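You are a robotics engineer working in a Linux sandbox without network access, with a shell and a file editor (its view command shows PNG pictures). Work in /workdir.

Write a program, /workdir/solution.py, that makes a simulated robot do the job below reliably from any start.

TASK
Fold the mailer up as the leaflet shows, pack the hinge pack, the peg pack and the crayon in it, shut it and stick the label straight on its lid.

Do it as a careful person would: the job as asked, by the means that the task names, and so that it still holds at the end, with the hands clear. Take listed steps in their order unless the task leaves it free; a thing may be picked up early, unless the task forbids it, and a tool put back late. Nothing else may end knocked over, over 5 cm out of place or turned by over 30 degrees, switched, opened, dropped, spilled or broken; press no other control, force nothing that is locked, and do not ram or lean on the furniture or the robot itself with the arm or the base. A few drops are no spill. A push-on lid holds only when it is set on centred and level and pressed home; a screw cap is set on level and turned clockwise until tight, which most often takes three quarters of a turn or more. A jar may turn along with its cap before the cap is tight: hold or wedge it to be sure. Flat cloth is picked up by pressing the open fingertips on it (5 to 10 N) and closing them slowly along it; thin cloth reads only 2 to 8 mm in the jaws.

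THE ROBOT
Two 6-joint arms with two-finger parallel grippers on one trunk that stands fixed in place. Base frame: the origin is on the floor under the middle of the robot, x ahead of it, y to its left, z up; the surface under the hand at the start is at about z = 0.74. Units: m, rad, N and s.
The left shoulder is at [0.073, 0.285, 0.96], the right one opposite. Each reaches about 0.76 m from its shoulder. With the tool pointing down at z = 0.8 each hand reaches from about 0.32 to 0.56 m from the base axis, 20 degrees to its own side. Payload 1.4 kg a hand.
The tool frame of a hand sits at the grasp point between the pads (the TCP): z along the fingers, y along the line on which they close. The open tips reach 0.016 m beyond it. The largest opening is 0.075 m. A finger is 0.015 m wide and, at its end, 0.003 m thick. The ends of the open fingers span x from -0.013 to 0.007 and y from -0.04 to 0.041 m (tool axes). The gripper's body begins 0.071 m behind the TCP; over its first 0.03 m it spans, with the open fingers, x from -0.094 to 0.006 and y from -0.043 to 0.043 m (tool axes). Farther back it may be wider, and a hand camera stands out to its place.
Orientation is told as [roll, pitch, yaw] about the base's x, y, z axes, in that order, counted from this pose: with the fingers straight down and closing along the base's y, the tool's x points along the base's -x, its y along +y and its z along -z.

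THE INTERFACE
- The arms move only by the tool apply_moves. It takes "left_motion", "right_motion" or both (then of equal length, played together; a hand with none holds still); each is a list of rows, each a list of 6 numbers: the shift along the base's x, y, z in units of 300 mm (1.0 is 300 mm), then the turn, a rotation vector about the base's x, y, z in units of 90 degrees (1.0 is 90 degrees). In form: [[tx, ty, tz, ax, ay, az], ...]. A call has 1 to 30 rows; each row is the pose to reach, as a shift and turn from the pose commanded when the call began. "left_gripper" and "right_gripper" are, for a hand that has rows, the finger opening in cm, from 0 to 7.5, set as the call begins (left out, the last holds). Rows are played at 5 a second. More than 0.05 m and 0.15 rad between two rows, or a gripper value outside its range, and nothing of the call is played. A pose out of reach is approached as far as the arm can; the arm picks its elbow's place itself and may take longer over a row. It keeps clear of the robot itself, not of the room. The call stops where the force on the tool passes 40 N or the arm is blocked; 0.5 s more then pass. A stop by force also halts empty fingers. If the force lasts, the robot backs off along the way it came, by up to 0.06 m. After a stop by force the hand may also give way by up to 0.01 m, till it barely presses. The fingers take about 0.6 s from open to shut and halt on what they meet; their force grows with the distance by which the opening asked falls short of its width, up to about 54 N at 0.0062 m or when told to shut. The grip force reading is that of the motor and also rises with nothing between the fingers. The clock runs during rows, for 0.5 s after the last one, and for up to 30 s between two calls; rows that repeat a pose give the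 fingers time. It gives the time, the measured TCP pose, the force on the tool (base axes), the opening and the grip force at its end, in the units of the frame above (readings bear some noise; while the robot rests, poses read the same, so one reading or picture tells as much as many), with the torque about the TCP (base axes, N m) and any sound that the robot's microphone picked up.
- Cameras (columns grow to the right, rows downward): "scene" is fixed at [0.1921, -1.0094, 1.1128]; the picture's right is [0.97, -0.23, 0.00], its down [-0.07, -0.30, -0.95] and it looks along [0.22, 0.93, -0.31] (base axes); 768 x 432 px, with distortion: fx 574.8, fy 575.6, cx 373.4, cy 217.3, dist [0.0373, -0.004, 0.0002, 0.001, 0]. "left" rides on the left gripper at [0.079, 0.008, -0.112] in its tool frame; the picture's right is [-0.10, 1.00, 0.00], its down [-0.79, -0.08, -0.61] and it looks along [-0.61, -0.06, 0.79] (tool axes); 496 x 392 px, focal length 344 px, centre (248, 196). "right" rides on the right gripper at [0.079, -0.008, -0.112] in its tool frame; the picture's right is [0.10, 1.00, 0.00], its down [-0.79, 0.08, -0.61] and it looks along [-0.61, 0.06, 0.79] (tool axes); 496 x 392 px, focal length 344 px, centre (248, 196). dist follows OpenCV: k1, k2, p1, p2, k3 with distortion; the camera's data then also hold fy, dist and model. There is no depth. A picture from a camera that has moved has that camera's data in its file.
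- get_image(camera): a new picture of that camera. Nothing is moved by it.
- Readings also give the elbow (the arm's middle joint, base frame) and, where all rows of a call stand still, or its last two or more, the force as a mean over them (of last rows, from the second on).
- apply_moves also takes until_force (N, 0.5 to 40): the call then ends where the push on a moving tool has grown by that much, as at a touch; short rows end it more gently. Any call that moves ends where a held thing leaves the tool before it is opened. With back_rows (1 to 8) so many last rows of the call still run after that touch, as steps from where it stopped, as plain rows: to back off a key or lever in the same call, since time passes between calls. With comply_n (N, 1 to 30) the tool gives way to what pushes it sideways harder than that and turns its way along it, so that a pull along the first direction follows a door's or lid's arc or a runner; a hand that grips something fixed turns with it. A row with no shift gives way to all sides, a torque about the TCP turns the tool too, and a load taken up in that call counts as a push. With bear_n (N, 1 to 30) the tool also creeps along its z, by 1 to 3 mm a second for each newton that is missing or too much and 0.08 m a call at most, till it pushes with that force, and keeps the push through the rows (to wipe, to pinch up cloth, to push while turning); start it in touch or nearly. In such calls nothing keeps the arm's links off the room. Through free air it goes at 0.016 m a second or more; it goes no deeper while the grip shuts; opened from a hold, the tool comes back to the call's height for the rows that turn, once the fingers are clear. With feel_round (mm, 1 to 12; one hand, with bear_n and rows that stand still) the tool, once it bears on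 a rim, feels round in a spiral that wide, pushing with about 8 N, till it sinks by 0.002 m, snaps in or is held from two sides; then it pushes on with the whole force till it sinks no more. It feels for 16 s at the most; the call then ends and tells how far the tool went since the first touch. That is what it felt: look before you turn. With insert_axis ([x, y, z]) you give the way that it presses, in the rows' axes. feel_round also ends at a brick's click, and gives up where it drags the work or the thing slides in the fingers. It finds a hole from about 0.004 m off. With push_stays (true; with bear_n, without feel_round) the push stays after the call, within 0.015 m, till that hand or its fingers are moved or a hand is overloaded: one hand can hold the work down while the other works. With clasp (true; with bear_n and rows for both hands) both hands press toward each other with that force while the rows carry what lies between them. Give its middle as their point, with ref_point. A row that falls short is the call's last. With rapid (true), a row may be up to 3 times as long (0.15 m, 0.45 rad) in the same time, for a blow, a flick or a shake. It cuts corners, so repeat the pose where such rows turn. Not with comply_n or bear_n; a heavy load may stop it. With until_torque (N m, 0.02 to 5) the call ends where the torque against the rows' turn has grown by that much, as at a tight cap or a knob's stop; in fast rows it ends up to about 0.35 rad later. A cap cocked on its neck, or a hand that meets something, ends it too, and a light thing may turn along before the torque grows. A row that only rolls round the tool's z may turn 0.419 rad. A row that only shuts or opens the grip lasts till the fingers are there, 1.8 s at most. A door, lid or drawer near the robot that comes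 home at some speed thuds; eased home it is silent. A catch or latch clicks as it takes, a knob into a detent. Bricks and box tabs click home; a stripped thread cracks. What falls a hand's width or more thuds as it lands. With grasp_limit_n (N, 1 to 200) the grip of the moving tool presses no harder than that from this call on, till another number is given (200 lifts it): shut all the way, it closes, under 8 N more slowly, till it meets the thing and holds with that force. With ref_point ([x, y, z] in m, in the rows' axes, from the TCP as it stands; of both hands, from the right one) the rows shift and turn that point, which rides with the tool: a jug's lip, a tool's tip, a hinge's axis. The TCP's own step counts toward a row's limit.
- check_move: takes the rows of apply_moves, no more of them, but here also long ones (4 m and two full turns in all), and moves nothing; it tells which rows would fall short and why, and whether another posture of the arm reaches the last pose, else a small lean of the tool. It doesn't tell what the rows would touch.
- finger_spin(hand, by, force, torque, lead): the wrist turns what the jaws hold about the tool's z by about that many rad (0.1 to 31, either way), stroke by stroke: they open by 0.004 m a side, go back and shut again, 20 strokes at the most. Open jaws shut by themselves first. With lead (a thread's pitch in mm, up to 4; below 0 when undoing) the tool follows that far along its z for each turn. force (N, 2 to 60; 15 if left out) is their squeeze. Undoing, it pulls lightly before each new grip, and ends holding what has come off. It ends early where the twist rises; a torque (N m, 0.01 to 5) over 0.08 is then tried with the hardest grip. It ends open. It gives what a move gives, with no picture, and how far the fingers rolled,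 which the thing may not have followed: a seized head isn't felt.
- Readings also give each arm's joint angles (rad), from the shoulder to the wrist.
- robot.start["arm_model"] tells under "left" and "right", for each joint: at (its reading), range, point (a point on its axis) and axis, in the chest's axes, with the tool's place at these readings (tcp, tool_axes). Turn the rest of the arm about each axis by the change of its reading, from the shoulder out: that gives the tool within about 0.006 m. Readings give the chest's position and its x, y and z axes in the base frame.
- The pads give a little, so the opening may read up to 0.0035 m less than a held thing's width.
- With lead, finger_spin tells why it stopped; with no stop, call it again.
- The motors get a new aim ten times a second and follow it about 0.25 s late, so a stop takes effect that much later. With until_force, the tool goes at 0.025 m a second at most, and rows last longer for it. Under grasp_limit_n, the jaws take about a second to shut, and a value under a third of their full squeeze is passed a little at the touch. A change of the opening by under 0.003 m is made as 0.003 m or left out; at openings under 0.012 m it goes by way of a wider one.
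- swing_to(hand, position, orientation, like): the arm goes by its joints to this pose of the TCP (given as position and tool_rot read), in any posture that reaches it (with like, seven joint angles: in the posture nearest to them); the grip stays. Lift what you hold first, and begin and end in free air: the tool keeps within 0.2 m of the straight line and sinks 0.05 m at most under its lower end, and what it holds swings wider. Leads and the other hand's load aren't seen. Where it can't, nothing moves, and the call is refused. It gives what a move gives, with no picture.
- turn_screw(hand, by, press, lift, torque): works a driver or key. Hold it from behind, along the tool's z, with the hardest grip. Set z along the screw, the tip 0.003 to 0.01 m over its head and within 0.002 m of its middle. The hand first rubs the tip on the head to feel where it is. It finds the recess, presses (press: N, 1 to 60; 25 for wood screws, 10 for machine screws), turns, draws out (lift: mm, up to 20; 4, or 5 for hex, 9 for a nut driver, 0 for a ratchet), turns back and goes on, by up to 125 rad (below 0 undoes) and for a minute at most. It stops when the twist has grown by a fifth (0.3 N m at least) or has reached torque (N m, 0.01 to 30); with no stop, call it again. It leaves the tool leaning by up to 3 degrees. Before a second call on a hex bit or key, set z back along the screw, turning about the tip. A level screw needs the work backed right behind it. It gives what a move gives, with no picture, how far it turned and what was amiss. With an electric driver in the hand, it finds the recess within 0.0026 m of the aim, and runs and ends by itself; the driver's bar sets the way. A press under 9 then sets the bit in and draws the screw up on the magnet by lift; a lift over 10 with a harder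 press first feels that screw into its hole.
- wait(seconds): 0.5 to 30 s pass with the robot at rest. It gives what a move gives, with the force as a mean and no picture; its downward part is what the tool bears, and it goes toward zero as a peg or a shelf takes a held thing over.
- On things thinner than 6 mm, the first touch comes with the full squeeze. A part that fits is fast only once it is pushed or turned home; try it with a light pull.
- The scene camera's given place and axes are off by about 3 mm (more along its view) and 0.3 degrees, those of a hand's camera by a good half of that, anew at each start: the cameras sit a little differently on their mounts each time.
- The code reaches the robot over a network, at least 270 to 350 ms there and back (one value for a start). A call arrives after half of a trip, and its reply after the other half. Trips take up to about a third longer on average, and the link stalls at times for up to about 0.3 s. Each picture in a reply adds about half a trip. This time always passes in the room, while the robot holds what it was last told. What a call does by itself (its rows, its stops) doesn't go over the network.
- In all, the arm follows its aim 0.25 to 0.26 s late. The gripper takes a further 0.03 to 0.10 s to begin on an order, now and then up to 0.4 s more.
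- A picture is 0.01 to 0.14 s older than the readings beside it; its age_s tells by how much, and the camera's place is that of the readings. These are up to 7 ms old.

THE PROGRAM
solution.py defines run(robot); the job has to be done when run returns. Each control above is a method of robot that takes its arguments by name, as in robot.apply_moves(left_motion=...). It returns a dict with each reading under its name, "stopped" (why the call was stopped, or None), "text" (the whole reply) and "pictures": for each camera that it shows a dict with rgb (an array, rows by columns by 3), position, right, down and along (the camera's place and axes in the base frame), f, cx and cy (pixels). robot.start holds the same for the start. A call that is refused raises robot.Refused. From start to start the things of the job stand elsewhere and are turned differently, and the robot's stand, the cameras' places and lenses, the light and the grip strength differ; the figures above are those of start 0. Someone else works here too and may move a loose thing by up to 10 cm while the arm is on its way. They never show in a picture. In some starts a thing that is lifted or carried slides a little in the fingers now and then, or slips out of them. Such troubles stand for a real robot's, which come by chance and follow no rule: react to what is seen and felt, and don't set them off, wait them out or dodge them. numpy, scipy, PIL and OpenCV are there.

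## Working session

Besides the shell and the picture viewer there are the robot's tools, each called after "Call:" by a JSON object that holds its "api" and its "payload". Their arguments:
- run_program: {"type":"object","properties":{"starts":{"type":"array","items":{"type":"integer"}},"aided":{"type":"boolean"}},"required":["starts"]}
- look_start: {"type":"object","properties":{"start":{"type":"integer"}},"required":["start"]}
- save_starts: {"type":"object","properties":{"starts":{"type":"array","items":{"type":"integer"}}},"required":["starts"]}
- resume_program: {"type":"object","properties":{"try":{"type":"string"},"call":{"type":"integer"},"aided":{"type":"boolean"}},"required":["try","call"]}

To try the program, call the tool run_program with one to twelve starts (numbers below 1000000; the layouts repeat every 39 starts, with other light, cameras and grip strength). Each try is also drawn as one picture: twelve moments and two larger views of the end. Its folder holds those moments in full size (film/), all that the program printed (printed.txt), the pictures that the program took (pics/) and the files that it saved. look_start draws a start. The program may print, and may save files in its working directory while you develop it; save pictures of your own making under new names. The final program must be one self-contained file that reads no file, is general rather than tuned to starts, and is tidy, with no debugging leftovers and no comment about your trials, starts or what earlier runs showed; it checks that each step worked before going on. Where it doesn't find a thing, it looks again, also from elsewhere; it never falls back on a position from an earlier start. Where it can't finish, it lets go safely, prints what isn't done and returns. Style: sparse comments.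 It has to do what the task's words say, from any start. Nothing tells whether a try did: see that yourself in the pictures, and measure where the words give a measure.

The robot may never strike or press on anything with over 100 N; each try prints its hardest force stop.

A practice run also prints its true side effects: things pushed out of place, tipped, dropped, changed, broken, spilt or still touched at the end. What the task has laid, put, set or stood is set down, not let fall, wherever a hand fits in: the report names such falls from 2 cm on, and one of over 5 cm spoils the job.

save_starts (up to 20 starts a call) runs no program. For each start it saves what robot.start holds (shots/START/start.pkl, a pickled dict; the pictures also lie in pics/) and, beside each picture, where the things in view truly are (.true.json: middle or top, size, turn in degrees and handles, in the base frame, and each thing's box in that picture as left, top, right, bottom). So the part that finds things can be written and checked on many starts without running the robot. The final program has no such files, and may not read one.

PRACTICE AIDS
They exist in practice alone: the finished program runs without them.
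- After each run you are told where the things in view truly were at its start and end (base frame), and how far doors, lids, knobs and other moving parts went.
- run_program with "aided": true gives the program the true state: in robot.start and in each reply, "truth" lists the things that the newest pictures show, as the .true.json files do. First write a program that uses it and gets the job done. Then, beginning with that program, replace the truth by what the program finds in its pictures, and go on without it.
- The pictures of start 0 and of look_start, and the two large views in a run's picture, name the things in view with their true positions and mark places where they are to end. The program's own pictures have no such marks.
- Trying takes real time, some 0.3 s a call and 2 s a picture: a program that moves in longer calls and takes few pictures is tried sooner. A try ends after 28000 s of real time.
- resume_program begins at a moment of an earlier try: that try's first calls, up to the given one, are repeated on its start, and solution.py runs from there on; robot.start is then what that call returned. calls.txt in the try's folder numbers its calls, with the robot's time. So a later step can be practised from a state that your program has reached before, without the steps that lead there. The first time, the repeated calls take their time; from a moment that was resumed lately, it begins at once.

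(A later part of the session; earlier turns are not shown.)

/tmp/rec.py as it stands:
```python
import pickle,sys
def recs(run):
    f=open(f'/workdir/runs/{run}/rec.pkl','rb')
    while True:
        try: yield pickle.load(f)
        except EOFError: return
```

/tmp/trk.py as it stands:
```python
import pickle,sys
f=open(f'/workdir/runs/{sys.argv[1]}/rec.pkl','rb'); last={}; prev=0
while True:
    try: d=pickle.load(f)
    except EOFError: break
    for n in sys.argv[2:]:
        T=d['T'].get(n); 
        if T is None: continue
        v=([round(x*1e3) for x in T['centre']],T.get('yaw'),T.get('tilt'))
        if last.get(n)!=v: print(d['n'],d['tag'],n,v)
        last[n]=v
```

```bash
cd /workdir && cat > /tmp/items.py <<'E'
import sys,glob,numpy as np
sys.path.insert(0,'/tmp'); from rec import recs
for run in sorted(glob.glob('/workdir/runs/'+sys.argv[1]+'*')):
    run=run.split('/')[-1]; last={}; out=[]; on=False
    for d in recs(run):
        T=d['T']
        if d['tag']=='pinch' and 'crayon' in T: 
            m=T['mailer']; 
            if np.hypot(*(np.array(T['crayon']['centre'][:2])-m['centre'][:2]))<.09: on=True
        if not on: continue
        L,Rr=[T.get(f'mailer {s} outer wall') for s in('left','right')]
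        if 'mailer' in d['seen']:
            m=T['mailer']; c=np.array(m['centre'][:2])*1e3; a=np.radians(m['yaw'])
        elif all(f'mailer {s} outer wall' in d['seen'] for s in('left','right')):
            l,r=np.array(L['centre'][:2])*1e3,np.array(Rr['centre'][:2])*1e3; c=(l+r)/2; a=np.arctan2(*(r-l)[::-1])
        else: continue
        for n in('hinge pack','crayon'):
            if n in d['seen']:
                v=np.array(T[n]['centre'][:2])*1e3-c; y=-v[0]*np.sin(a)+v[1]*np.cos(a)
                if abs(y-last.get(n,99))>1.6: out.append(f"{d['n']}{d['tag']}:{n[0]}{y:.0f}"); last[n]=y
    print(run,' '.join(out))
E
python /tmp/items.py 066; python /tmp/items.py 065
```

```text
066_start18 341pinch:h6 341pinch:c1 345close:c-1 354sweep:h4 357leave:c-3 364sweep:h2 368close:c-5 369lower:h0 374open:c-7
066_start19 362pinch:h-1 362pinch:c-3 379sweep:c-5 384close:h-4 384close:c-6 390open:c-8
066_start20 313pinch:h3 313pinch:c1 323close:h1 324leave:c-1 328lean:c1 331sweep:c-1 336lower:h-2 336lower:c-3 341open:h-4
066_start21 314pinch:h-3 314pinch:c3 335sweep:c1 336close:h-5 337lower:c-1 338leave:c-3 340open:c-1
066_start22 354pinch:h-1 354pinch:c3 366leave:c1 376sweep:h-4 377close:c-2 379leave:h-6 380open:c-7
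066_start23 329pinch:h-1 329pinch:c-4 334close:c-6 338close:c-4 342sweep:h-3 342sweep:c-6 349lean:c-8 350behind:c-6 351sweep:c-8 356close:h-7 356close:c-10 361:c-12 363open:h-8
066_start24 346pinch:h-2 346pinch:c-0 349sweep:c-2 350close:c-0 355close:c-2 366sweep:h-4 367sweep:c-4 370leave:h-6 370leave:c-7 372open:c-5
066_start26 343pinch:h2 343pinch:c-2 359behind:c-4 363sweep:h0 365close:c-7 367leave:h-2 368open:c-9 369open:c-7 370press:h-0
066_start27 353pinch:h-1 353pinch:c-0 360behind:c-2 363close:c-0 364leave:c-3 373sweep:h-3 376lower:h-6 376lower:c-7
065_start0 374pinch:h1 374pinch:c-2 391sweep:c-4 395sweep:h-1 398leave:c-7 400open:c-5
065_start11 342pinch:h-1 342pinch:c4 353leave:c2 366sweep:h-3 369close:c-1 370lower:h-5 371leave:h-8 371leave:c-3 372:h-6
065_start12 308pinch:h5 308pinch:c-0 311sweep:c-2 315behind:c-0 319leave:c-2 321sweep:h3 324leave:h5 324leave:c-4 335close:h3 336lower:c-6 337leave:h1 337leave:c-8
065_start16 340pinch:h-2 340pinch:c3 353sweep:h-4 357look:c1 367close:c-1 368lower:h-7 369leave:c-4 370open:h-11 370open:c-6
065_start4 
065_start6 385pinch:h0 385pinch:c1 396leave:c-1 406sweep:h-2 407close:c-3 408lower:c-5 409leave:h-6
065_start7 323pinch:h-1 323pinch:c-1 335look:c-3 338lean:h-3 345close:c-5 347leave:h-6 347leave:c-7
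065_start8 409pinch:h-1 409pinch:c-2 416behind:c-0 418close:c-2 426sweep:h-4 430sweep:c-4 432lower:h-6 432lower:c-7 433leave:c-9
065_start9 330pinch:h-0 330pinch:c4 341leave:c2 356sweep:h-2 357close:c0 359leave:h-5 359leave:c-3
```

```bash
cd /workdir && python /tmp/trk.py 066_start23 mailer crayon 'hinge pack' | awk '$1>=318' | head -90 | cut -c1-70 | paste - - 
```

```text
318 lift crayon ([392, -515, 770], -32.0, 1)	319 carry crayon ([400, -47, 827], 0.0, 1)
320 lower crayon ([397, -47, 753], 0.0, 0)	321 release crayon ([397, -48, 752], 0.0, 0)
329 pinch mailer ([405, 9, 741], -90.0, 0)	329 pinch crayon ([401, -48, 752], 0.0, 0)
329 pinch hinge pack ([404, 53, 753], 0.0, 0)	330 beside mailer ([405, 8, 741], -89.0, 0)
330 beside crayon ([402, -48, 752], 0.0, 0)	332 sweep mailer ([406, 7, 741], -90.0, 0)
332 sweep crayon ([402, -49, 752], 0.0, 0)	332 sweep hinge pack ([405, 51, 753], 0.0, 0)
333 close mailer ([407, 7, 741], -89.0, 0)	333 close crayon ([403, -50, 752], 0.0, 0)
334 close mailer ([404, 6, 742], -90.0, 0)	334 close crayon ([398, -50, 753], -1.0, 0)
334 close hinge pack ([403, 50, 753], -1.0, 0)	335 off mailer ([404, 7, 742], -91.0, 0)
335 off hinge pack ([404, 51, 753], -1.0, 0)	336 behind mailer ([404, 7, 741], -91.0, 0)
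336 behind crayon ([397, -49, 752], -2.0, 0)	337 sweep crayon ([398, -49, 752], -2.0, 0)
338 close mailer ([405, 8, 741], -93.0, 0)	338 close crayon ([398, -48, 752], -3.0, 0)
338 close hinge pack ([406, 52, 753], -2.0, 0)	339 close mailer ([402, 7, 741], -90.0, 0)
339 close crayon ([397, -50, 752], 0.0, 0)	339 close hinge pack ([401, 51, 753], 0.0, 0)
340 leave mailer ([403, 7, 741], -91.0, 0)	340 leave crayon ([397, -49, 752], -1.0, 0)
340 leave hinge pack ([403, 52, 753], -1.0, 0)	341 behind mailer ([403, 7, 742], -91.0, 0)
341 behind crayon ([398, -49, 752], -1.0, 0)	342 sweep mailer ([412, 13, 742], -94.0, 0)
342 sweep crayon ([402, -42, 752], -4.0, 0)	342 sweep hinge pack ([412, 59, 753], -4.0, 0)
343 close mailer ([410, 13, 741], -94.0, 0)	343 close crayon ([401, -41, 752], -4.0, 0)
343 close hinge pack ([410, 59, 753], -4.0, 0)	344 close mailer ([407, 12, 741], -92.0, 0)
344 close crayon ([399, -43, 752], -2.0, 0)	344 close hinge pack ([405, 58, 753], -2.0, 0)
345 leave mailer ([409, 10, 742], -89.0, 0)	345 leave crayon ([403, -45, 752], 0.0, 0)
345 leave hinge pack ([404, 56, 753], 1.0, 0)	346 look mailer ([409, 10, 741], -88.0, 0)
346 look crayon ([404, -45, 752], 1.0, 0)	349 lean mailer ([411, 9, 744], -87.0, 1)
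349 lean crayon ([406, -45, 756], 2.0, 1)	349 lean hinge pack ([405, 56, 754], 2.0, 1)
350 behind mailer ([411, 10, 743], -88.0, 1)	350 behind crayon ([407, -45, 755], 1.0, 1)
350 behind hinge pack ([406, 56, 754], 2.0, 1)	351 sweep mailer ([414, 15, 742], -87.0, 0)
351 sweep crayon ([409, -41, 752], 2.0, 0)	351 sweep hinge pack ([408, 60, 753], 2.0, 0)
352 sweep mailer ([414, 14, 742], -87.0, 0)	353 sweep hinge pack ([407, 60, 753], 2.0, 0)
354 sweep mailer ([413, 14, 742], -87.0, 0)	354 sweep hinge pack ([406, 60, 753], 3.0, 0)
355 sweep mailer ([412, 11, 741], -84.0, 0)	355 sweep crayon ([409, -44, 752], 5.0, 0)
355 sweep hinge pack ([403, 56, 753], 5.0, 0)	356 close mailer ([414, 12, 741], -83.0, 0)
356 close crayon ([411, -45, 752], 6.0, 0)	356 close hinge pack ([402, 56, 753], 6.0, 0)
357 lower mailer ([416, 15, 741], -84.0, 0)	357 lower crayon ([412, -43, 752], 5.0, 0)
357 lower hinge pack ([405, 59, 753], 6.0, 0)	358 leave mailer ([426, 18, 741], -83.0, 0)
358 leave crayon ([422, -40, 752], 6.0, 0)	358 leave hinge pack ([413, 62, 753], 7.0, 0)
361  mailer ([427, 18, 741], -83.0, 0)	361  crayon ([422, -40, 753], 6.0, 2)
361  hinge pack ([414, 62, 753], 7.0, 0)	362 open mailer ([425, 17, 741], -84.0, 0)
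362 open crayon ([420, -41, 753], 5.0, 2)	362 open hinge pack ([413, 62, 753], 6.0, 0)
363 open crayon ([419, -41, 753], 5.0, 2)	363 open hinge pack ([412, 61, 753], 6.0, 0)
364 press crayon ([419, -41, 754], 5.0, 3)	365 ease crayon ([419, -41, 753], 5.0, 2)
371 press crayon ([419, -41, 754], 5.0, 3)	372 off crayon ([419, -41, 753], 5.0, 2)
378 press crayon ([419, -41, 754], 5.0, 3)	379 off crayon ([419, -41, 753], 5.0, 2)
379 off hinge pack ([412, 62, 753], 6.0, 0)	385 press crayon ([419, -41, 754], 5.0, 3)
386 off crayon ([419, -41, 753], 5.0, 2)	
```

```bash
cd /workdir && cat src/i_label.py; ALL=1 ./lg 066_start26 1 200 | sed -n '/== shut/,$p' | grep -v img
```

```text
LID_TOP, LID_MIDDLE, BITE = 59.5, -1., 12
FREE_LENGTH = LABEL[0] - BITE + 2.5


class Labelling(Shutting):
    """A way to hold the label is (the pads' lean from upright, the hand's turn between them, the camera's side)."""

    @staticmethod
    def pinching(tip, out, way, gap=0):
        """The pose with the tips at `tip`, for a hand that comes from the side `out`."""
        lean, swing, camera = way
        across, up = np.cross(EZ, out), out * sin(lean) + EZ * cos(lean)
        normal, axis = np.cross(up, across), up * cos(swing) + across * sin(swing)
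        R = tool_axes(axis, camera * np.cross(axis, normal))
        return tip + normal * gap - R @ TIP, R

    def peeling(self, way):
        """Poses before the label's free end, at it, and pulled away from the feeder."""
        R, t = placed(self.blocks['label'][0])
        out = -R @ EX
        end = t + FEEDER[2] * EZ + out * LABEL[0] / 2
        return [self.pinching(end + out * u + EZ * z, out, way) for u, z in ((35, 50), (16, 2), (-BITE, 0), (35, 82))]

    def laying(self, spot, way, slope, rise=0, gap=0):
        """The pose in which the label, at this slope, has its far end in place on the lid."""
        R, t = placed(spot)
        tip = vec(0, LID_MIDDLE + LABEL[0] / 2 - FREE_LENGTH * cos(slope), LID_TOP + FREE_LENGTH * sin(slope) + rise)
        return self.pinching(t + R @ tip, -R @ EY, way, gap)

    def label_ways(self, spot):
        """(ease, way to peel, way to lay) with the box at this spot."""
        def easiest(leans, hold, poses):
            return max([(min(self.ease(1, poses((a, *hold)), 20, ['label', 'box']), 7) - abs(a - 55) / 20, (a, *hold)) for a in leans])

        found = []
        for hold in [(swing, camera) for swing in (0, -15, 15, -30, 30, 45) for camera in (-1, 1)]:
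            take = easiest((55, 65, 45, 36, 28), hold, self.peeling)
            put = easiest((55, 45), hold, lambda way: [self.laying(spot, way, a) for a in (7, 97 - way[0])])
            found.append((min(take[0], put[0]) - abs(hold[0]) / 100, take[1], put[1]))
        return max(found)

    def turn_box(self, degrees):
        """Turns the shut box with a fingertip of each hand on its lid."""
        stances = [self.stance(side, (.3, -.2, 1)) for side in HAND]

        def at(S, a, z, force=None):
            a *= S.axes[:, 0] @ self.R @ EX
            return S(68 * cos(a), 68 * sin(a), z, force and (0, 3 * np.sign(a), -force))

        self.go('over', {S.hand: 0 for S in stances}, **{S.hand: self.way(side, at(S, 0, 80), 100) for side, S in zip(HAND, stances)})
        self.go('turn', step=5, rest=2, **{S.hand: [at(S, 0, 62)] + [at(S, a, LID_TOP, 7) for a in np.linspace(0, degrees, 5)] for S in stances})
        self.go('off', **{S.hand: self.lift_off(S, 40) for S in stances})
        self.spot = self.spot + degrees * EZ
        self.look(sway=25)

    def fingers_in(self, view):
        """The pixels that the fingers may cover."""
        mask = np.zeros(view.light.shape, np.uint8)
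        for arm, s in product(self.rig.arm.values(), (-1, 1)):
            points = np.array([(x, s * (arm.width / 2 + y), z) for x, z, thick in FINGER for y in (0, thick)]) @ arm.R.T + arm.p
            if ((points - view.place) @ view.axes[:, 2]).min() > 10:
                cv2.fillConvexPoly(mask, cv2.convexHull(view.pixels(points).clip(-2e3, 2e3).astype(np.int32)), 1)
        return cv2.dilate(mask, np.ones((11, 11)))

    def see_label(self, camera, pose, sway=6):
        view = self.view(camera)
        return fit_label(view, self.card[camera], pose, self.fingers_in(view), sway)

    def sight_label(self):
        """Looks closely at the label on its feeder. False if it is not there."""
        R, t = placed(self.blocks['label'][0])
        toward = unit((self.rig.arm['right'].points[0] - t) * vec(1, 1, 0))

        def watching(back, z, lean):
            R = tool_axes(EZ + lean * toward, toward)
            return t + toward * back + z * EZ - R @ TIP, R

        choices = [(back, z, lean) for back in (50, 80, 110) for z in (150, 175) for lean in (0, .15, .3, .5)]
        self.travel(1, watching(*self.easiest(1, choices, lambda c: [watching(*c)], 75, 5)), 'over', grip={'right': 75}, rest=2)
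        found = min(find_label(self.view('right'), self.card['right'], FEEDER[2]), key=lambda s: s[0], default=[9])
        if found[0] < 2:
            self.blocks['label'] = found[1], LABEL + FEEDER * EZ
        return found[0] < 2

    def peel(self):
        """Pinches the label's free end and pulls it off the feeder. Returns the way to lay it."""
        arm = self.rig.arm['right']
        for _ in range(4):
            if not self.sight_label():
                self.find_feeder([])
                self.sight_label()
            _, way, put = self.label_ways(self.spot)
            self.rig.robot.log('   way', _, way, put)
            before, near, pinch, away = self.peeling(way)
            R, t = placed(self.blocks['label'][0])
            self.go('near', {'right': 17 / sin(way[0])}, right=self.way(1, before, 125) + [near], grasp_limit_n=200, rest=2)
            seen = self.see_label('right', (t + FEEDER[2] * EZ, R))
            if seen is None:
                self.go('back', right=before)
                continue
            shift = seen[0] - t - FEEDER[2] * EZ - (seen[1] - R) @ EX * LABEL[0] / 2
            self.rig.robot.log('   shift', shift)
            if abs(shift).max() > 5:
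                self.go('near', right=(near[0] + shift, near[1]), step=10, rest=1)
            self.go('in', right=(pinch[0] + shift + arm.aim[0] - arm.p, pinch[1]), step=10, rest=1)
            if np.linalg.norm(arm.aim[0] - arm.p) > 16:
                self.go('back', right=[near, before], step=15)
                continue
            self.go('pinch', {'right': 0}, rest=2)
            self.go('pull', right=(away[0] + shift, away[1]), step=6, rest=1)
            if not any(self.see_label(camera, seen) for camera in ('right', 'scene')):
                return put
        raise Trouble('the label could not be peeled off its feeder')

    def watch_lid(self):
        """Has the left hand's camera look down on the lid. Returns the stance in which that hand then presses."""
        def watching(camera, pitch):
            return self.stance(-1, (.7, pitch, 1), camera)(*vec(-12, 10, 108) + 108 * unit((.7, pitch, 1)))

        def pressing(camera):
            return self.stance(-1, (.3, -.1, 1), camera)

        choices = [((-1, -back, 0), pitch) for back in (.4, .7, 1.1, 1.6) for pitch in (.1, 0, -.15)]
        choice = self.easiest(-1, choices, lambda c: [watching(*c), pressing(c[0])(0, 28, 110)], 0, 5)
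        self.go('watch', {'left': 0}, left=self.way(-1, watching(*choice), 150), rest=2)
        view = self.view('left')
        view.mask_robot(self.card['left'])
        self.spot = self.wireframe.place([view], self.spot, self.angles, 7)
        return pressing(choice[0])

    def aim_label(self, way):
        """Brings the label over the lid and sees how it hangs in the fingers. Returns what lays it true."""
        arm, slope = self.rig.arm['right'], 97 - way[0]
        far = self.t + self.R @ vec(0, LID_MIDDLE + LABEL[0] / 2, LID_TOP)
        axes = self.R @ turn(EZ, 90) @ turn(EY, slope)
        p0, R0 = self.laying(self.spot, way, slope)
        planned = end = R0.T @ (far - p0)
        twist, lag = np.eye(3), np.zeros(3)

        def at(a, rise=0, gap=0):
            p, R = self.laying(self.spot, way, a, rise, gap)
            return p + R @ (planned - twist @ end) + lag + self.R @ EY * (slope - a) / 25, R @ twist

        self.go('carry', right=self.way(1, at(slope, 15), 140), rest=2)
        for _ in range(4):
            seen = self.see_label('left', (far + 15 * EZ - axes @ EX * LABEL[0] / 2, axes), 12)
            if seen is None:
                break
            tip = seen[0] + seen[1] @ EX * LABEL[0] / 2
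            self.rig.robot.log('   AIM', self.R.T @ (tip - far), np.degrees(logm(axes.T @ seen[1])))
            if np.linalg.norm((tip - far)[:2]) < 1.5 and abs(seen[1][:, 1] @ self.R @ EY) < sin(1.2) and tip[2] - far[2] < 16:
                break
            end, lag = arm.R.T @ (tip - arm.p), (arm.aim[0] - arm.p) * vec(1, 1, 0)
            twist = expm(np.cross(arm.R.T @ seen[1][:, 1], R0.T @ axes[:, 1]))
            self.go('aim', right=at(slope, 12), step=6, rest=2)
        return at

    def lay(self, way):
        """Rolls the label down on the lid from its far end, and has the left hand hold it while the right lets go."""
        S, at = self.watch_lid(), self.aim_label(way)
        self.go('arc', right=[at(97 - way[0], -1)] + [at(a) for a in np.linspace(97 - way[0], 7, 6)[1:]], step=3.5, rest=1)
        self.run(S, [S(0, 28, 110), S(0, 28, 75), S(0, 28, 62), S(0, 28, 59, -4 * EZ)], 'press', step=15, rest=1)
        p, R = at(7, gap=5)
        self.go('open', {'right': 10}, right=(p, R), rest=2)
        self.go('away', right=[(p + self.R @ step, R) for step in ((0, -30, 4), (0, -45, 40))], step=6)
        self.go('off', left=self.lift_off(S, 50), right=(p + self.R @ vec(120, -45, 60), R))

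    def smooth(self):
        """Presses the label on, from its far end to its near one."""
        S = self.stance(-1, (0, -.25, 1))
        self.aside(1)
        self.run(S, self.way(-1, S(0, 40, 85), 100), 'over', grip=34)
        for y in (40, 21, 2, -17, -36):
            self.run(S, [S(0, y, 70), S(0, y, 61), S(0, y, 59, -7 * EZ), S(0, y, 59, -7 * EZ), S(0, y, 61), S(0, y, 72)], 'dab', step=12)

    def label(self):
        for _ in range(3):
            turned = next((a for a in (0, 10, 20, 30) if self.label_ways(self.spot + a * EZ)[0] > 4), 0)
            if not turned:
                break
            self.turn_box(turned + 3)
        self.lay(self.peel())
        self.smooth()
        self.watch_lid()
        seen = self.see_label('left', (self.t + self.R @ vec(0, LID_MIDDLE, LID_TOP), self.R @ turn(EZ, 90)), 9)
        self.aside(-1)
        if seen is None:
            raise Trouble('the label is not seen on the lid')
        off, yaw = np.hypot(*(self.R.T @ (seen[0] - self.t))[:2]), np.degrees(np.arcsin(abs(seen[1][:, 0] @ self.R @ EX)))
        print(f'The label lies {off:.0f} mm from the middle of the lid, turned by {yaw:.0f} degrees.')
        if off > 12 or yaw > 6:
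            raise Trouble('the label is not straight on the lid')
== shut at call 382, real 2541s
383 over t1025 L(-69,2,83) d(-1,2,3) F(1,1,2) g0 R(69,1,82) d(1,1,2) F(-1,-0,0) g0  
384 turn t1031 L(-70,-15,55) d(9,47,21) F(-2,3,5) g0 R(72,2,58) d(-2,-29,15) F(3,-6,10) g0  
385 off t1032 L(-71,-16,92) d(-1,-1,-3) F(1,3,0) g0 R(70,-1,97) d(-2,-3,-2) F(0,-0,-1) g0  
386 look t1036 L(-193,-69,169) d(2,1,-1) F(1,0,-0) g0 R(192,-70,168) d(-3,-0,-2) F(-0,1,-0) g0  
   LOOK err [ 0.2 -1.5  0.6] moved [  0.6  -1.5 -22.8] score 1.48 
390 over t1054 L(-67,1,82) d(1,1,2) F(1,2,-1) g0 R(68,1,81) d(0,1,1) F(-0,1,0) g0  
391 turn t1060 L(-68,-17,55) d(10,45,20) F(-2,3,5) g0 R(70,8,59) d(-4,-23,15) F(2,-4,9) g0  
392 off t1061 L(-69,-18,90) d(-1,-2,-5) F(0,-0,-2) g0 R(69,5,97) d(-2,-3,-2) F(-1,-0,-1) g0  
393 look t1065 L(-194,-70,169) d(1,0,-1) F(0,1,0) g0 R(193,-69,168) d(-2,1,-2) F(-0,0,-1) g0  
   LOOK err [ 1.3 -0.6  7.3] moved [  1.1   0.9 -16.2] score 1.13 !!!
397 over t1077 L(-68,0,82) d(0,0,2) F(0,-0,0) g0 R(69,2,83) d(1,2,3) F(1,-1,1) g0  
398 turn t1082 L(-72,-9,55) d(13,41,21) F(-2,4,8) g0 R(71,2,59) d(-5,-18,15) F(2,-5,9) g0  
399 off t1084 L(-74,-9,91) d(-2,-0,-4) F(-0,1,-1) g0 R(71,1,97) d(-0,-1,-2) F(-0,-2,-1) g0  
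400 look t1087 L(-194,-70,169) d(1,0,-1) F(1,-0,-0) g0 R(194,-70,167) d(-1,0,-3) F(-1,0,-1) g0  
   LOOK err [ 0.8 -1.1  4.3] moved [ -0.5  -0.5 -16. ] score 1.50 !!!
   choice (50, 150, 0.3) 10
404 aside t1094 L(-353,-106,169) d(-2,-1,-1) F(-0,-0,-0) g0  
405 over t1099 R(490,115,152) d(-2,1,2) F(0,-2,0) g75  
407 glance t1107 L(-322,4,220) d(-1,-0,-0) F(-1,-0,-0) g0 R(278,6,219) d(-1,3,-1) F(0,1,0) g0  
   choice (50, 150, 0.3) 10
411 over t1113 R(490,115,151) d(-3,0,1) F(-0,-0,-0) g75  
   way -1.4046061367076266 (65, -30, -1) (55, -30, -1)
413 near t1123 R(543,105,77) d(-2,0,-0) F(-1,-0,-0) g19  
   shift [ 3.  -0.1 -2.2]
415 in t1126 R(533,133,75) d(-0,0,2) F(0,0,-0) g19  
416 pinch t1127 R(533,134,82) d(-0,2,9) F(-0,-1,1) g0  
417 pull t1132 R(554,94,154) d(-1,2,-1) F(0,1,-1) g0  
   choice ((-1, -0.4, 0), 0.1) 10
420 watch t1138 L(-51,17,196) d(-2,-2,-0) F(-0,-1,-1) g0  
422 carry t1144 R(-0,-17,131) d(-0,-1,3) F(-0,-1,1) g0  
   AIM [-0.   0.9 17.2] [ 0.3 -2.7  1.5]
424 aim t1146 R(-2,-17,127) d(-0,-0,1) F(2,-1,1) g0  
   AIM [-0.   0.  14.9] [-0.1 -2.1 -0.2]
426 arc t1152 R(-3,-33,75) d(-1,3,5) F(1,0,3) g0  
427 press t1156 L(-3,27,59) d(7,8,18) F(-1,-0,7) g0  
428 open t1158 R(-3,-29,80) d(-1,4,6) F(-1,-0,1) g10  
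429 away t1161 R(-2,-76,111) d(1,2,-3) F(-2,1,-0) g10  
430 off t1164 L(-4,25,105) d(-1,-1,-4) F(-1,-1,-1) g0 R(116,-78,131) d(-2,-0,-3) F(-1,0,-1) g10  
431 aside t1166 R(183,-90,143) d(-126,17,-27) F(-1,-0,-1) g10  right OUT OF REACH: row 7 (row 
433 over t1169 L(-3,27,109) d(-3,-13,24) F(1,2,0) g34  left OUT OF REACH: row 2 (row  
435 dab t1172 L(-4,27,109) d(-4,-13,37) F(-1,-1,0) g34  left OUT OF REACH: row 1 (row  
437 dab t1174 L(-4,27,109) d(-4,6,37) F(-1,-0,-1) g34  left OUT OF REACH: row 1 (row  
439 dab t1176 L(-4,27,109) d(-4,25,37) F(1,-0,0) g34  left OUT OF REACH: row 1 (row  
441 dab t1179 L(-4,27,109) d(-4,44,37) F(-1,0,0) g34  left OUT OF REACH: row 1 (row  
443 dab t1181 L(-4,27,109) d(-4,63,37) F(-0,0,-0) g34  left OUT OF REACH: row 1 (row  
   choice ((-1, -0.4, 0), 0.1) 10
445 watch t1185 L(-49,20,195) d(1,1,-1) F(-0,1,0) g0  
448 aside t1192 L(-348,-103,170) d(1,1,0) F(0,2,-0) g0  
== done at call 448, real 2906s
   CHECK hinge(-46,-0,13) y88 t0 peg p(8,-3,12) y89 t0 crayo(57,-7,12) y-90 t0 label(-0,3,61) y4 t1
```

```bash
cd /workdir && python - <<'E'
import sys; sys.path.insert(0,'/tmp')
from rec import recs
for d in recs('066_start26'):
    if 429<=d['n']<=436:
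        r=d['r']; print(d['n'],d['name'],d['tag'],r['right_joint angles'],r['left_joint angles'],[ (k,v) for k,v in r.items() if 'reach' in k])
E
grep -h "OUT OF" runs/06[3-6]*/log.txt | cut -c1-150; cat /tmp/oor.py
```

```text
429 apply_moves away [1.222, 1.026, 0.0, 1.216, 1.407, 2.567, 0.185] [0.546, 0.714, 0.0, 1.595, 0.641, 1.365, 1.714] []
430 apply_moves off [1.105, 0.572, 0.0, 1.951, 0.946, 2.606, -0.024] [0.545, 0.628, 0.0, 1.541, 0.775, 1.363, 1.712] []
431 apply_moves aside [0.808, 0.367, 0.0, 1.957, 1.089, 2.225, -0.044] [0.543, 0.628, 0.0, 1.541, 0.775, 1.361, 1.714] [('right hand out of reach, approached as far as the arm can', 'row 7 (row 7: the arm would meet the other arm; short by 0.011 m and 0.087 rad)')]
432 swing_to  [0.81, 0.368, 0.0, 1.957, 1.089, 2.225, -0.044] [0.543, 0.628, 0.0, 1.541, 0.775, 1.361, 1.714] []
433 apply_moves over [0.81, 0.368, 0.0, 1.957, 1.089, 2.225, -0.044] [0.545, 0.628, 0.0, 1.525, 0.784, 1.368, 1.695] [('left hand out of reach, approached as far as the arm can', 'row 2 (row 2: the arm would meet the other arm; short by 0.001 m and 0.07 rad)')]
434 swing_to  [0.81, 0.368, 0.0, 1.957, 1.089, 2.225, -0.044] [0.545, 0.628, 0.0, 1.525, 0.784, 1.368, 1.695] []
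435 apply_moves dab [0.81, 0.368, 0.0, 1.957, 1.089, 2.225, -0.044] [0.543, 0.63, 0.0, 1.524, 0.785, 1.367, 1.688] [('left hand out of reach, approached as far as the arm can', 'row 1 (row 1: the arm would meet the other arm; short by 0.003 m and 0.122 rad)')]
436 swing_to  [0.81, 0.368, 0.0, 1.957, 1.089, 2.225, -0.044] [0.545, 0.628, 0.0, 1.524, 0.785, 1.368, 1.688] []
61 drag t163 L(-125,67,-3) d(-3,-32,14) F(-1,-4,4) g0 R(130,-57,4) d(12,57,13) F(2,5,9) g0  right OUT OF REACH: row 26 (ro M381,-44,-66 
328 near t872 R(442,-180,83) d(-4,-1,41) F(0,-1,0) g45  right OUT OF REACH: row 1 (row M399,-6,-91 F=89 B?=89
330 down t875 R(444,-180,40) d(-2,-1,36) F(-1,-1,1) g45  right OUT OF REACH: row 4 (row M399,-6,-91 F=89 B?=89
335 near t882 R(442,-177,78) d(-4,2,36) F(0,0,1) g45  right OUT OF REACH: row 2 (row M399,-6,-91 F=89 B?=89
337 down t885 R(443,-180,28) d(-3,-1,24) F(0,-0,-0) g45  right OUT OF REACH: row 4 (row M399,-6,-91 F=89 B?=89
342 near t892 R(441,-177,79) d(-4,2,37) F(0,-0,0) g45  right OUT OF REACH: row 2 (row M399,-6,-91 F=89 B?=89
358 near t923 R(431,-174,67) d(-5,3,25) F(0,1,0) g45  right OUT OF REACH: row 3 (row M399,-6,-91 F=89 B?=89
30 drag t77 L(-188,21,1) d(-4,-7,12) F(-2,0,9) g0 R(119,-78,-0) d(-19,72,18) F(-1,7,6) g0  right OUT OF REACH: row 2 (row M426,-5,-71 
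394 away t1016 R(-3,-68,86) d(0,11,-21) F(0,0,-1) g10  right OUT OF REACH: row 10 (ro 
396 off t1018 L(-0,27,63) d(0,0,-49) F(-1,-2,1) g0 R(77,-75,115) d(-39,5,-11) F(-0,0,1) g10  right OUT OF REACH: row 3 (row 
61 drag t175 L(-125,225,-1) d(-93,6,27) F(-5,-1,8) g0 R(105,14,1) d(-65,84,22) F(-0,3,13) g0  right OUT OF REACH: row 22 (ro M330,89,-69 
360 off t955 L(-61,56,115) d(104,1,5) F(2,-0,-0) g50  left OUT OF REACH: row 1 (row  M412,5,-91 B?=89 F?=89 wR=172
56 drag t152 L(101,171,6) d(-25,5,21) F(-6,3,8) g0 R(-54,-80,4) d(63,16,20) F(4,-1,7) g0  right OUT OF REACH: row 2 (row M385,-7,16 
431 aside t1166 R(183,-90,143) d(-126,17,-27) F(-1,-0,-1) g10  right OUT OF REACH: row 7 (row 
433 over t1169 L(-3,27,109) d(-3,-13,24) F(1,2,0) g34  left OUT OF REACH: row 2 (row  
435 dab t1172 L(-4,27,109) d(-4,-13,37) F(-1,-1,0) g34  left OUT OF REACH: row 1 (row  
437 dab t1174 L(-4,27,109) d(-4,6,37) F(-1,-0,-1) g34  left OUT OF REACH: row 1 (row  
439 dab t1176 L(-4,27,109) d(-4,25,37) F(1,-0,0) g34  left OUT OF REACH: row 1 (row  
441 dab t1179 L(-4,27,109) d(-4,44,37) F(-1,0,0) g34  left OUT OF REACH: row 1 (row  
443 dab t1181 L(-4,27,109) d(-4,63,37) F(-0,0,-0) g34  left OUT OF REACH: row 1 (row  
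exec(open('/workdir/vis.py').read()); exec(open('/tmp/rec.py').read())
import glob
for run in sorted(glob.glob('/workdir/runs/0[3-9]*')):
    name=run.split('/')[-1]
    if not os.path.exists(run+'/rec.pkl'): continue
    S=pickle.load(open(f'/workdir/shots/0/start.pkl','rb'))
    try:
      for d in recs(name):
        for k,v in d['r'].items():
            if 'out of reach' in k and 'body' in str(v):
                h=k.split()[0]; a=Arm(S['arm_model'][h],vec(0,0,960)); q=np.array(d['r'][h+'_joint angles'])[JOINTS]
                p,R,pts,ax=a.chain(q); H=hand_points(40)@R.T+p
                qa=a.inverse(*d['aim'][h])[0]; pa,Ra,ptsa,_=a.chain(qa); Ha=hand_points(40)@Ra.T+pa
                print(name,d['n'],d['tag'],'q',q,'tcp',p,'wrist',pts[3],pts[4],'minx',H[H[:,0].argmin()],'| aim',pa,'q',qa,'minx',Ha[Ha[:,0].argmin()], 'plat',distance(Ha,vec(0,0,0),vec(326,900,118)).min().round())
    except Exception as e: print(name,e)
print(a.points)
```

```bash
cd /workdir && cat src/e_drag.py src/da_survey.py src/l_main.py
```

```text
# Room that the hands need round the mailer while they fold its back, and while they fold the rest.
BACK_ROOM = [rectangle(-215, 215, -60, 125)]
FRONT_ROOM = [rectangle(-300, 300, -70, 35), rectangle(-150, 150, -130, 110)]
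# Fingertips slide the card best on its small panels.
TOUCHES = [(190, -22), (190, 0), (190, 22), (127, -25), (127, 0), (127, 25), (117, -80), (60, -83), (117, 80), (105, 170), (45, 240)]
RAISED = [[(x, min(y, 200)) for x, y in outline] for outline in OUTLINES]


def outside(value, low, high):
    return np.maximum(np.maximum(low - value, value - high), 0)


class Dragging(Carrying):
    def route(self, flat):
        """The cheapest way, as a list of spots, to slide the mailer to where it can be folded."""
        fixed = np.minimum(ndimage.distance_transform_edt(~self.taken) * CELL, distance(GROUND, *self.blocks['feeder']))
        loose = np.min([distance(GROUND, *self.blocks[name]) for name in SIZES], 0) < 12
        tall = np.exp(-np.maximum(distance(GROUND, *self.blocks['feeder']), 0) / 6)
        window = np.s_[44:116:2, 76:206:2]
        x, y = GROUND[window][..., 0], GROUND[window][..., 1]

        def met(layer, outlines, yaws):
            return np.array([overlap(layer, stamp(outlines, yaw))[window] for yaw in yaws]).clip(0)

        toll = met(60 * np.exp(-np.maximum(fixed, 0) / 4.5), OUTLINES if flat else RAISED, YAWS)
        toll += met(loose * .01, OUTLINES if flat else RAISED, YAWS) + outside(self.inland[window], 65, 999) ** 2 / 20
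        toll[:, [0, -1]] = toll[:, :, [0, -1]] = 1e5
        square = YAWS.tolist().index(-90)
        front = (outside(x, 385, 395) / 3) ** 2 + (outside(y, -20, 40) / 14) ** 2 + met(8 * tall + loose * .02, FRONT_ROOM, [-90])[0]
        back = (outside(x, 300, 395) / 3) ** 2 + (outside(y, -60, 60) / 10) ** 2 + met(8 * tall + loose * .02, BACK_ROOM, [-90])[0]
        goal = np.full(toll.shape, 1e6)
        goal[square] = 10 * toll[square] + 3 * (back + np.minimum(front, 10 + np.sqrt(front).clip(0, 25)) if flat else front)
        steps = np.array(np.meshgrid(*[(-1, 0, 1)] * 3, indexing='ij'))
        lengths = np.linalg.norm(steps, axis=0) / 2
        cost = goal
        for _ in range(90):
            cost = np.minimum(cost, toll + ndimage.grey_erosion(cost, structure=-lengths, mode='wrap'))
        at = np.round([(wrap(self.spot[2]) + 180) / 5, (self.spot[0] - x[0, 0]) / 10, (self.spot[1] - y[0, 0]) / 10]).astype(int)
        at = np.r_[at[0] % len(YAWS), np.clip(at[1:], 1, np.array(x.shape) - 2)]
        route = [self.spot]
        while len(route) == 1 or cost[tuple(at)] < goal[tuple(at)] and len(route) < 150:
            if cost[tuple(at)] < goal[tuple(at)]:
                around = (at[:, None] + steps[:, lengths > 0]) % np.array(cost.shape)[:, None]
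                at = around[:, (cost[tuple(around)] + lengths[lengths > 0]).argmin()]
            route.append(vec(x[tuple(at[1:])], y[tuple(at[1:])], route[-1][2] + wrap(YAWS[at[0]] - route[-1][2])))
        return np.array(route)

    @staticmethod
    def covered(spots, outlines):
        """The cells of the grid that the outlines cover at these spots."""
        cells = np.zeros(GROUND.shape[:2], np.uint8)
        for R, t in map(placed, spots):
            for outline in outlines:
                corners = (np.array(outline) @ R[:2, :2].T + t[:2] - GROUND[0, 0, :2]) / CELL
                cv2.fillPoly(cells, [np.round(corners[:, ::-1]).astype(np.int32)], 1)
        return cells > 0

    def make_way(self, route, flat):
        """Puts aside the items that lie on the route or in the room for the hands. True if there were any."""
        ends = [route[-1], vec(385, route[-1][1], -90)]
        needed = self.covered(route, OUTLINES if flat else RAISED) | self.covered(ends, FRONT_ROOM + BACK_ROOM * flat)
        in_the_way = [name for name in SIZES if distance(GROUND[needed], *self.blocks[name]).min() < 10]
        for name in in_the_way:
            self.put_aside(name, needed | self.covered([vec(385, 0, -90)], BACK_ROOM))
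        return bool(in_the_way)

    def stroke(self, route, flat):
        """The tracks of the two fingertips along as much of the route as they can follow."""
        points = np.array([(s * x, y, 0.) for x, y in TOUCHES if flat or y < 20 for s in (-1, 1)])
        merit = np.linalg.norm(points[:, None] - points, axis=2).clip(0, 330) / 8
        for end in range(len(route), 1, -1):
            tracks = np.array([points @ R.T + t for R, t in map(placed, route[:end])])
            inland = ndimage.map_coordinates(self.inland, (tracks - GROUND[0, 0])[..., :2].transpose(2, 0, 1) / CELL, order=0)
            spare = []
            for arm in self.rig.arm.values():
                reach = np.linalg.norm((tracks - arm.points[0])[..., :2], axis=2)
                spare.append(np.min([reach - 220, 530 - reach, tracks[..., 0] - 270, inland - 20,
                                     distance(tracks, *self.blocks['feeder']) - 85], (0, 1)))
            apart = (tracks[:, :, None, 1] - tracks[:, None, :, 1]).min(0) - 110
            spare = np.minimum(np.minimum(spare[0][:, None], spare[1]), apart / 2)
            if end == 2 or spare.max() > 0 and abs(route[end - 1, 2] - route[0, 2]) < 65:
                pair = best(np.where(spare > 0, merit + spare.clip(0, 30) / 2, spare))
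                return dict(zip(HAND, tracks[:, pair].transpose(1, 0, 2))), route[end - 1]

    def drag(self, route, flat):
        """Slides the card with a fingertip of each hand on it."""
        route = np.vstack([route[:1], (route[:-2] + route[1:-1] + route[2:]) / 3, route[-1:]])
        tracks, end = self.stroke(route, flat)
        self.rig.robot.log('   stroke', route[0], end, 'goal', route[-1], [t[[0, -1], :2].ravel() for t in tracks.values()])
        stances, self.spot = {}, vec(0, 0, -90)
        for side, track in tracks.items():
            track = (track - self.t) @ self.R * vec(side, 1, 1)
            pitch = self.easiest(side, (0, -.2, -.4, -.6, -.9) if flat else (-.3, -.15, -.5, 0), lambda c: [
                self.stance(side, (.25, c, 1))(*p + z * EZ, -5 * EZ) for p in track[[0, len(track) // 2, -1]] for z in (0, 100)])
            stances[self.stance(side, (.25, pitch, 1))] = track
        self.spot = end

        def both(path, tag, **options):
            self.go(tag, **{S.hand: path(S, track) for S, track in stances.items()}, **options)

        both(lambda S, track: [self.rise(S.hand, 110), S(*track[0] + 110 * EZ)], 'over', grip={'left': 0, 'right': 0})
        both(lambda S, track: [S(*track[0] + 14 * EZ), S(*track[0] + 5 * EZ), S(*track[0] + CARD * EZ, -9 * EZ)], 'press', step=20)
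        start = {S: S.where() for S in stances}

        def sliding(S, track):
            ways = np.gradient(track, axis=0)
            return [S(*p + CARD * EZ, 4.5 * way / max(np.linalg.norm(way), 3) - 9 * EZ) for p, way in zip(track, ways)]

        both(sliding, 'drag', step=12, rest=1)
        lag = {S: (track[-1] - track[0] - S.where() + start[S]) * vec(1, 1, 0) for S, track in stances.items()}
        if max(map(np.linalg.norm, lag.values())) > 4:
            both(lambda S, track: [(S.arm.aim[0] + S.axes @ lag[S].clip(-20, 20), S.arm.aim[1])], 'drag', step=10, rest=1)
        both(lambda S, track: self.lift_off(S, 60), 'off', step=20)

    @staticmethod
    def lift_off(S, rise=80):
        x, y, z = S.where()
        return [S(x, y, z + 3), S(x, y, z + rise)]

    def bring(self, flat, look):
        """Slides the mailer, stroke by stroke, to where the next folds can be made."""
        for attempt in range(12):
            route = self.route(flat)
            if self.make_way(route, flat):
                look()
                continue
            miss = abs(route[-1] - route[0]) / vec(9, 14, 3)
            if miss.max() < 1 + attempt / 8:
                return
            self.drag(route, flat)
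            look()
        raise Trouble('the mailer could not be slid into reach')

    def look_at_blank(self, poses=SURVEY[-1:], moved=True):
        for extra in ([], SURVEY[3:6]):
            views = self.glance(*poses, *extra) + [self.view('scene')]
            if self.find_blank(views, moved):
                for name in SIZES:
                    self.sight(name, views, 130)
                return
        raise Trouble('the mailer was lost from sight')


SURVEY = [(280, 200, 250, (-.4, 0), 70), (280, 200, 240, (-.1, -.1), 50), (270, 320, 230, (-.1, 0), 0),
          (270, 240, 200, (-.4, .1), 0), (240, 300, 190, (-.2, .2), -40), (270, 340, 260, (-.1, -.2), -40),
          (350, 200, 200, (-.1, .1), -90), (310, 150, 210, (0, .1), -15)]
CLOSE_LOOKS = [(300, 190, 170, (-.05, .1), -30), (330, 200, 170, (0, .15), -75), (350, 130, 190, (-.2, 0), 30)]


def agreed(sightings):
    """Of (miss, spot, ...) sightings, the best one of the largest group that agrees on a place."""
    def support(one):
        return sum(1 / (.6 + s[0]) for s in sightings if np.linalg.norm(s[1][:2] - one[1][:2]) < 25) - one[0]

    return max(sightings, key=support, default=None)


class Surveying(Job):
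    def __init__(self, robot):
        super().__init__(robot)
        self.blank, self.wireframe = Blank(), Wireframe()

    def glance(self, *poses):
        """Pictures of both hands' cameras from each of these poses aloft."""
        views = []
        for pose in poses:
            paths = {hand: self.way(side, self.aloft(side, *pose), 110) for side, hand in HAND.items()}
            self.go('glance', grip={hand: 0 for hand in HANDS}, rest=2, **paths)
            views += [self.view(hand) for hand in HANDS]
        return views

    def find_blank(self, views, moved=True):
        """Finds the flat blank, and calibrates the arms and cameras on it."""
        spot = spot_of(best(sum(ndimage.maximum_filter(m, (3, 11, 11), mode='wrap') + .2 * m for m in map(self.blank.match, views))))
        near, sights = np.linalg.norm(GROUND[..., :2] - spot[:2], axis=2) < 75, []
        for view in views:
            self.blank.aim(view, spot_of(best(self.blank.match(view, abs(wrap(YAWS - spot[2])) < 11) * near)), spot)
            fit, information = self.blank.align(view, *placed(spot))
            if fit > .45:
                sights.append((view, information))
        self.rig.robot.log('   sights', ''.join(s[0].camera[0] for s in sights), 'of', len(views))
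        if len(sights) < 2:
            return False
        self.spot = self.calibration.fit(spot, sights, moved or np.linalg.norm(spot - self.spot) > 12)
        for view in views:
            view.place, view.axes = self.calibration.camera(*view.reading)
        return True

    def survey(self):
        views = [self.view('scene')] + self.glance(*SURVEY) + [self.view('scene')]
        if not self.find_blank(views):
            views += self.glance((380, 130, 200, (0, 0), 10), (300, 130, 160, (.1, 0), -30))
            if not self.find_blank(views):
                raise Trouble('the mailer was not found')
        patch = np.dstack(np.meshgrid(np.arange(-80, 81, 8.), np.arange(-100, 200, 8.), CARD)) @ self.R.T + self.t
        self.card = {}
        for camera in HANDS + ('scene',):
            seen = np.vstack([v.sample(np.dstack([v.light, v.red, v.yellow, v.brown]), patch) for v in views if v.camera == camera])
            self.card[camera] = np.median(seen[seen[..., 3] > .99][:, :3], 0)
        for name in SIZES:
            self.search(name, views)
        self.find_feeder(views)
        self.map_table(views)

    def sight(self, name, views, within=None):
        """Notes where the views show an item, if they do, and if need be only so near to its last spot."""
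        def likely(spot):
            if within:
                return np.linalg.norm((spot - self.blocks[name][0])[:2]) < within
            return min(np.linalg.norm((spot - arm.points[0])[:2]) for arm in self.rig.arm.values()) < 680

        found = agreed([(miss + np.linalg.norm(placed(spot)[1] - view.place) / 1e3, spot, size) for view in views
                        for miss, spot, size in find_item(view, self.card[view.camera], name) if miss < 2.2 and likely(spot)])
        if found:
            self.blocks[name] = found[1:]
        return bool(found)

    def search(self, name, views=()):
        for pose in [None] + SURVEY[2::-1] + SURVEY[3:]:
            if self.sight(name, views if pose is None else self.glance(pose) + [self.view('scene')]):
                return
        raise Trouble(f'the {name} was not found')

    def find_feeder(self, views):
        for pose in [None, (400, 300, 220, (-.2, 0), 20), (330, 330, 240, (-.2, 0), 45)]:
            views = views if pose is None else self.glance(pose) + [self.view('scene')]
            found = agreed([s for view in views for s in find_label(view, self.card[view.camera], FEEDER[2]) if s[0] < 2.6])
            if found:
                R, t = placed(found[1])
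                self.blocks['label'] = found[1], LABEL + FEEDER * EZ
                self.blocks['feeder'] = np.r_[(t + R @ EX * 38)[:2], found[1][2]], FEEDER
                return
        raise Trouble('the label was not found')

    def map_table(self, views):
        """Finds the table's near edge, and what else than the known blocks stands on it."""
        bare = 0
        for view in views:
            light, red, yellow = view.colours(self.card[view.camera], 1.2)
            wood = (red > -.17) & (red < .1) & (yellow > -.13) & (yellow < .3) & (light > -.9)
            wood = cv2.morphologyEx(wood.astype(np.uint8), cv2.MORPH_OPEN, np.ones((5, 5))).astype(np.float32)
            near = np.linalg.norm(GROUND - view.place, axis=2) < (750 if view.camera in HANDS else 1700)
            bare = bare + view.sample(wood, GROUND) * near
        parts = ndimage.label(ndimage.binary_opening(bare > .9, iterations=2))[0]
        bare = parts == np.bincount(parts[parts > 0]).argmax()
        x, y = GROUND[..., 0], GROUND[..., 1]
        beside = (abs(y[0]) < 480) & bare.any(0)
        slope, edge = theilslopes(x[bare.argmax(0), 0][beside], y[0, beside])[:2]
        self.inland = x - edge - slope * y
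        known = np.min([distance(GROUND, *block) for name, block in self.blocks.items() if name != 'platform'], 0) < 45
        self.taken = ndimage.binary_opening(~bare & ~known & (self.inland > 60), iterations=1)
        self.taken |= np.maximum.accumulate(self.taken & (self.inland > 360), 0)


def withdraw(job):
    """Sets down what is carried, lets go of the mailer and takes both hands up and away."""
    if job.load:
        job.set_down(*job.load)
    for hand, arm in job.rig.arm.items():
        p, R = arm.p, arm.R
        job.go('', {hand: min(75, arm.width + 16)}, grasp_limit_n=200, step=20, **{hand: [(p, R)] * 3 + [(p - 50 * R[:, 2], R)]})
    job.go('', **{hand: job.way(side, job.aloft(side, 290, 330, 170), 120) for side, hand in HAND.items()})


def run(robot):
    job = Labelling(robot)
    steps = [('fold the mailer', job.fold_up)] + [(f'pack the {name}', partial(job.pack, name)) for name in PACKING] + [
        ('shut the mailer', job.shut), ('stick the label on', job.label)]
    try:
        job.survey()
        while steps:
            steps[0][1]()
            del steps[0]
        print('The mailer is folded, packed, shut and labelled.')
    except (Trouble, robot.Refused) as trouble:
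        print(f'Stopped, as {trouble}. Not done: {", ".join(name for name, _ in steps)}.')
        withdraw(job)
```

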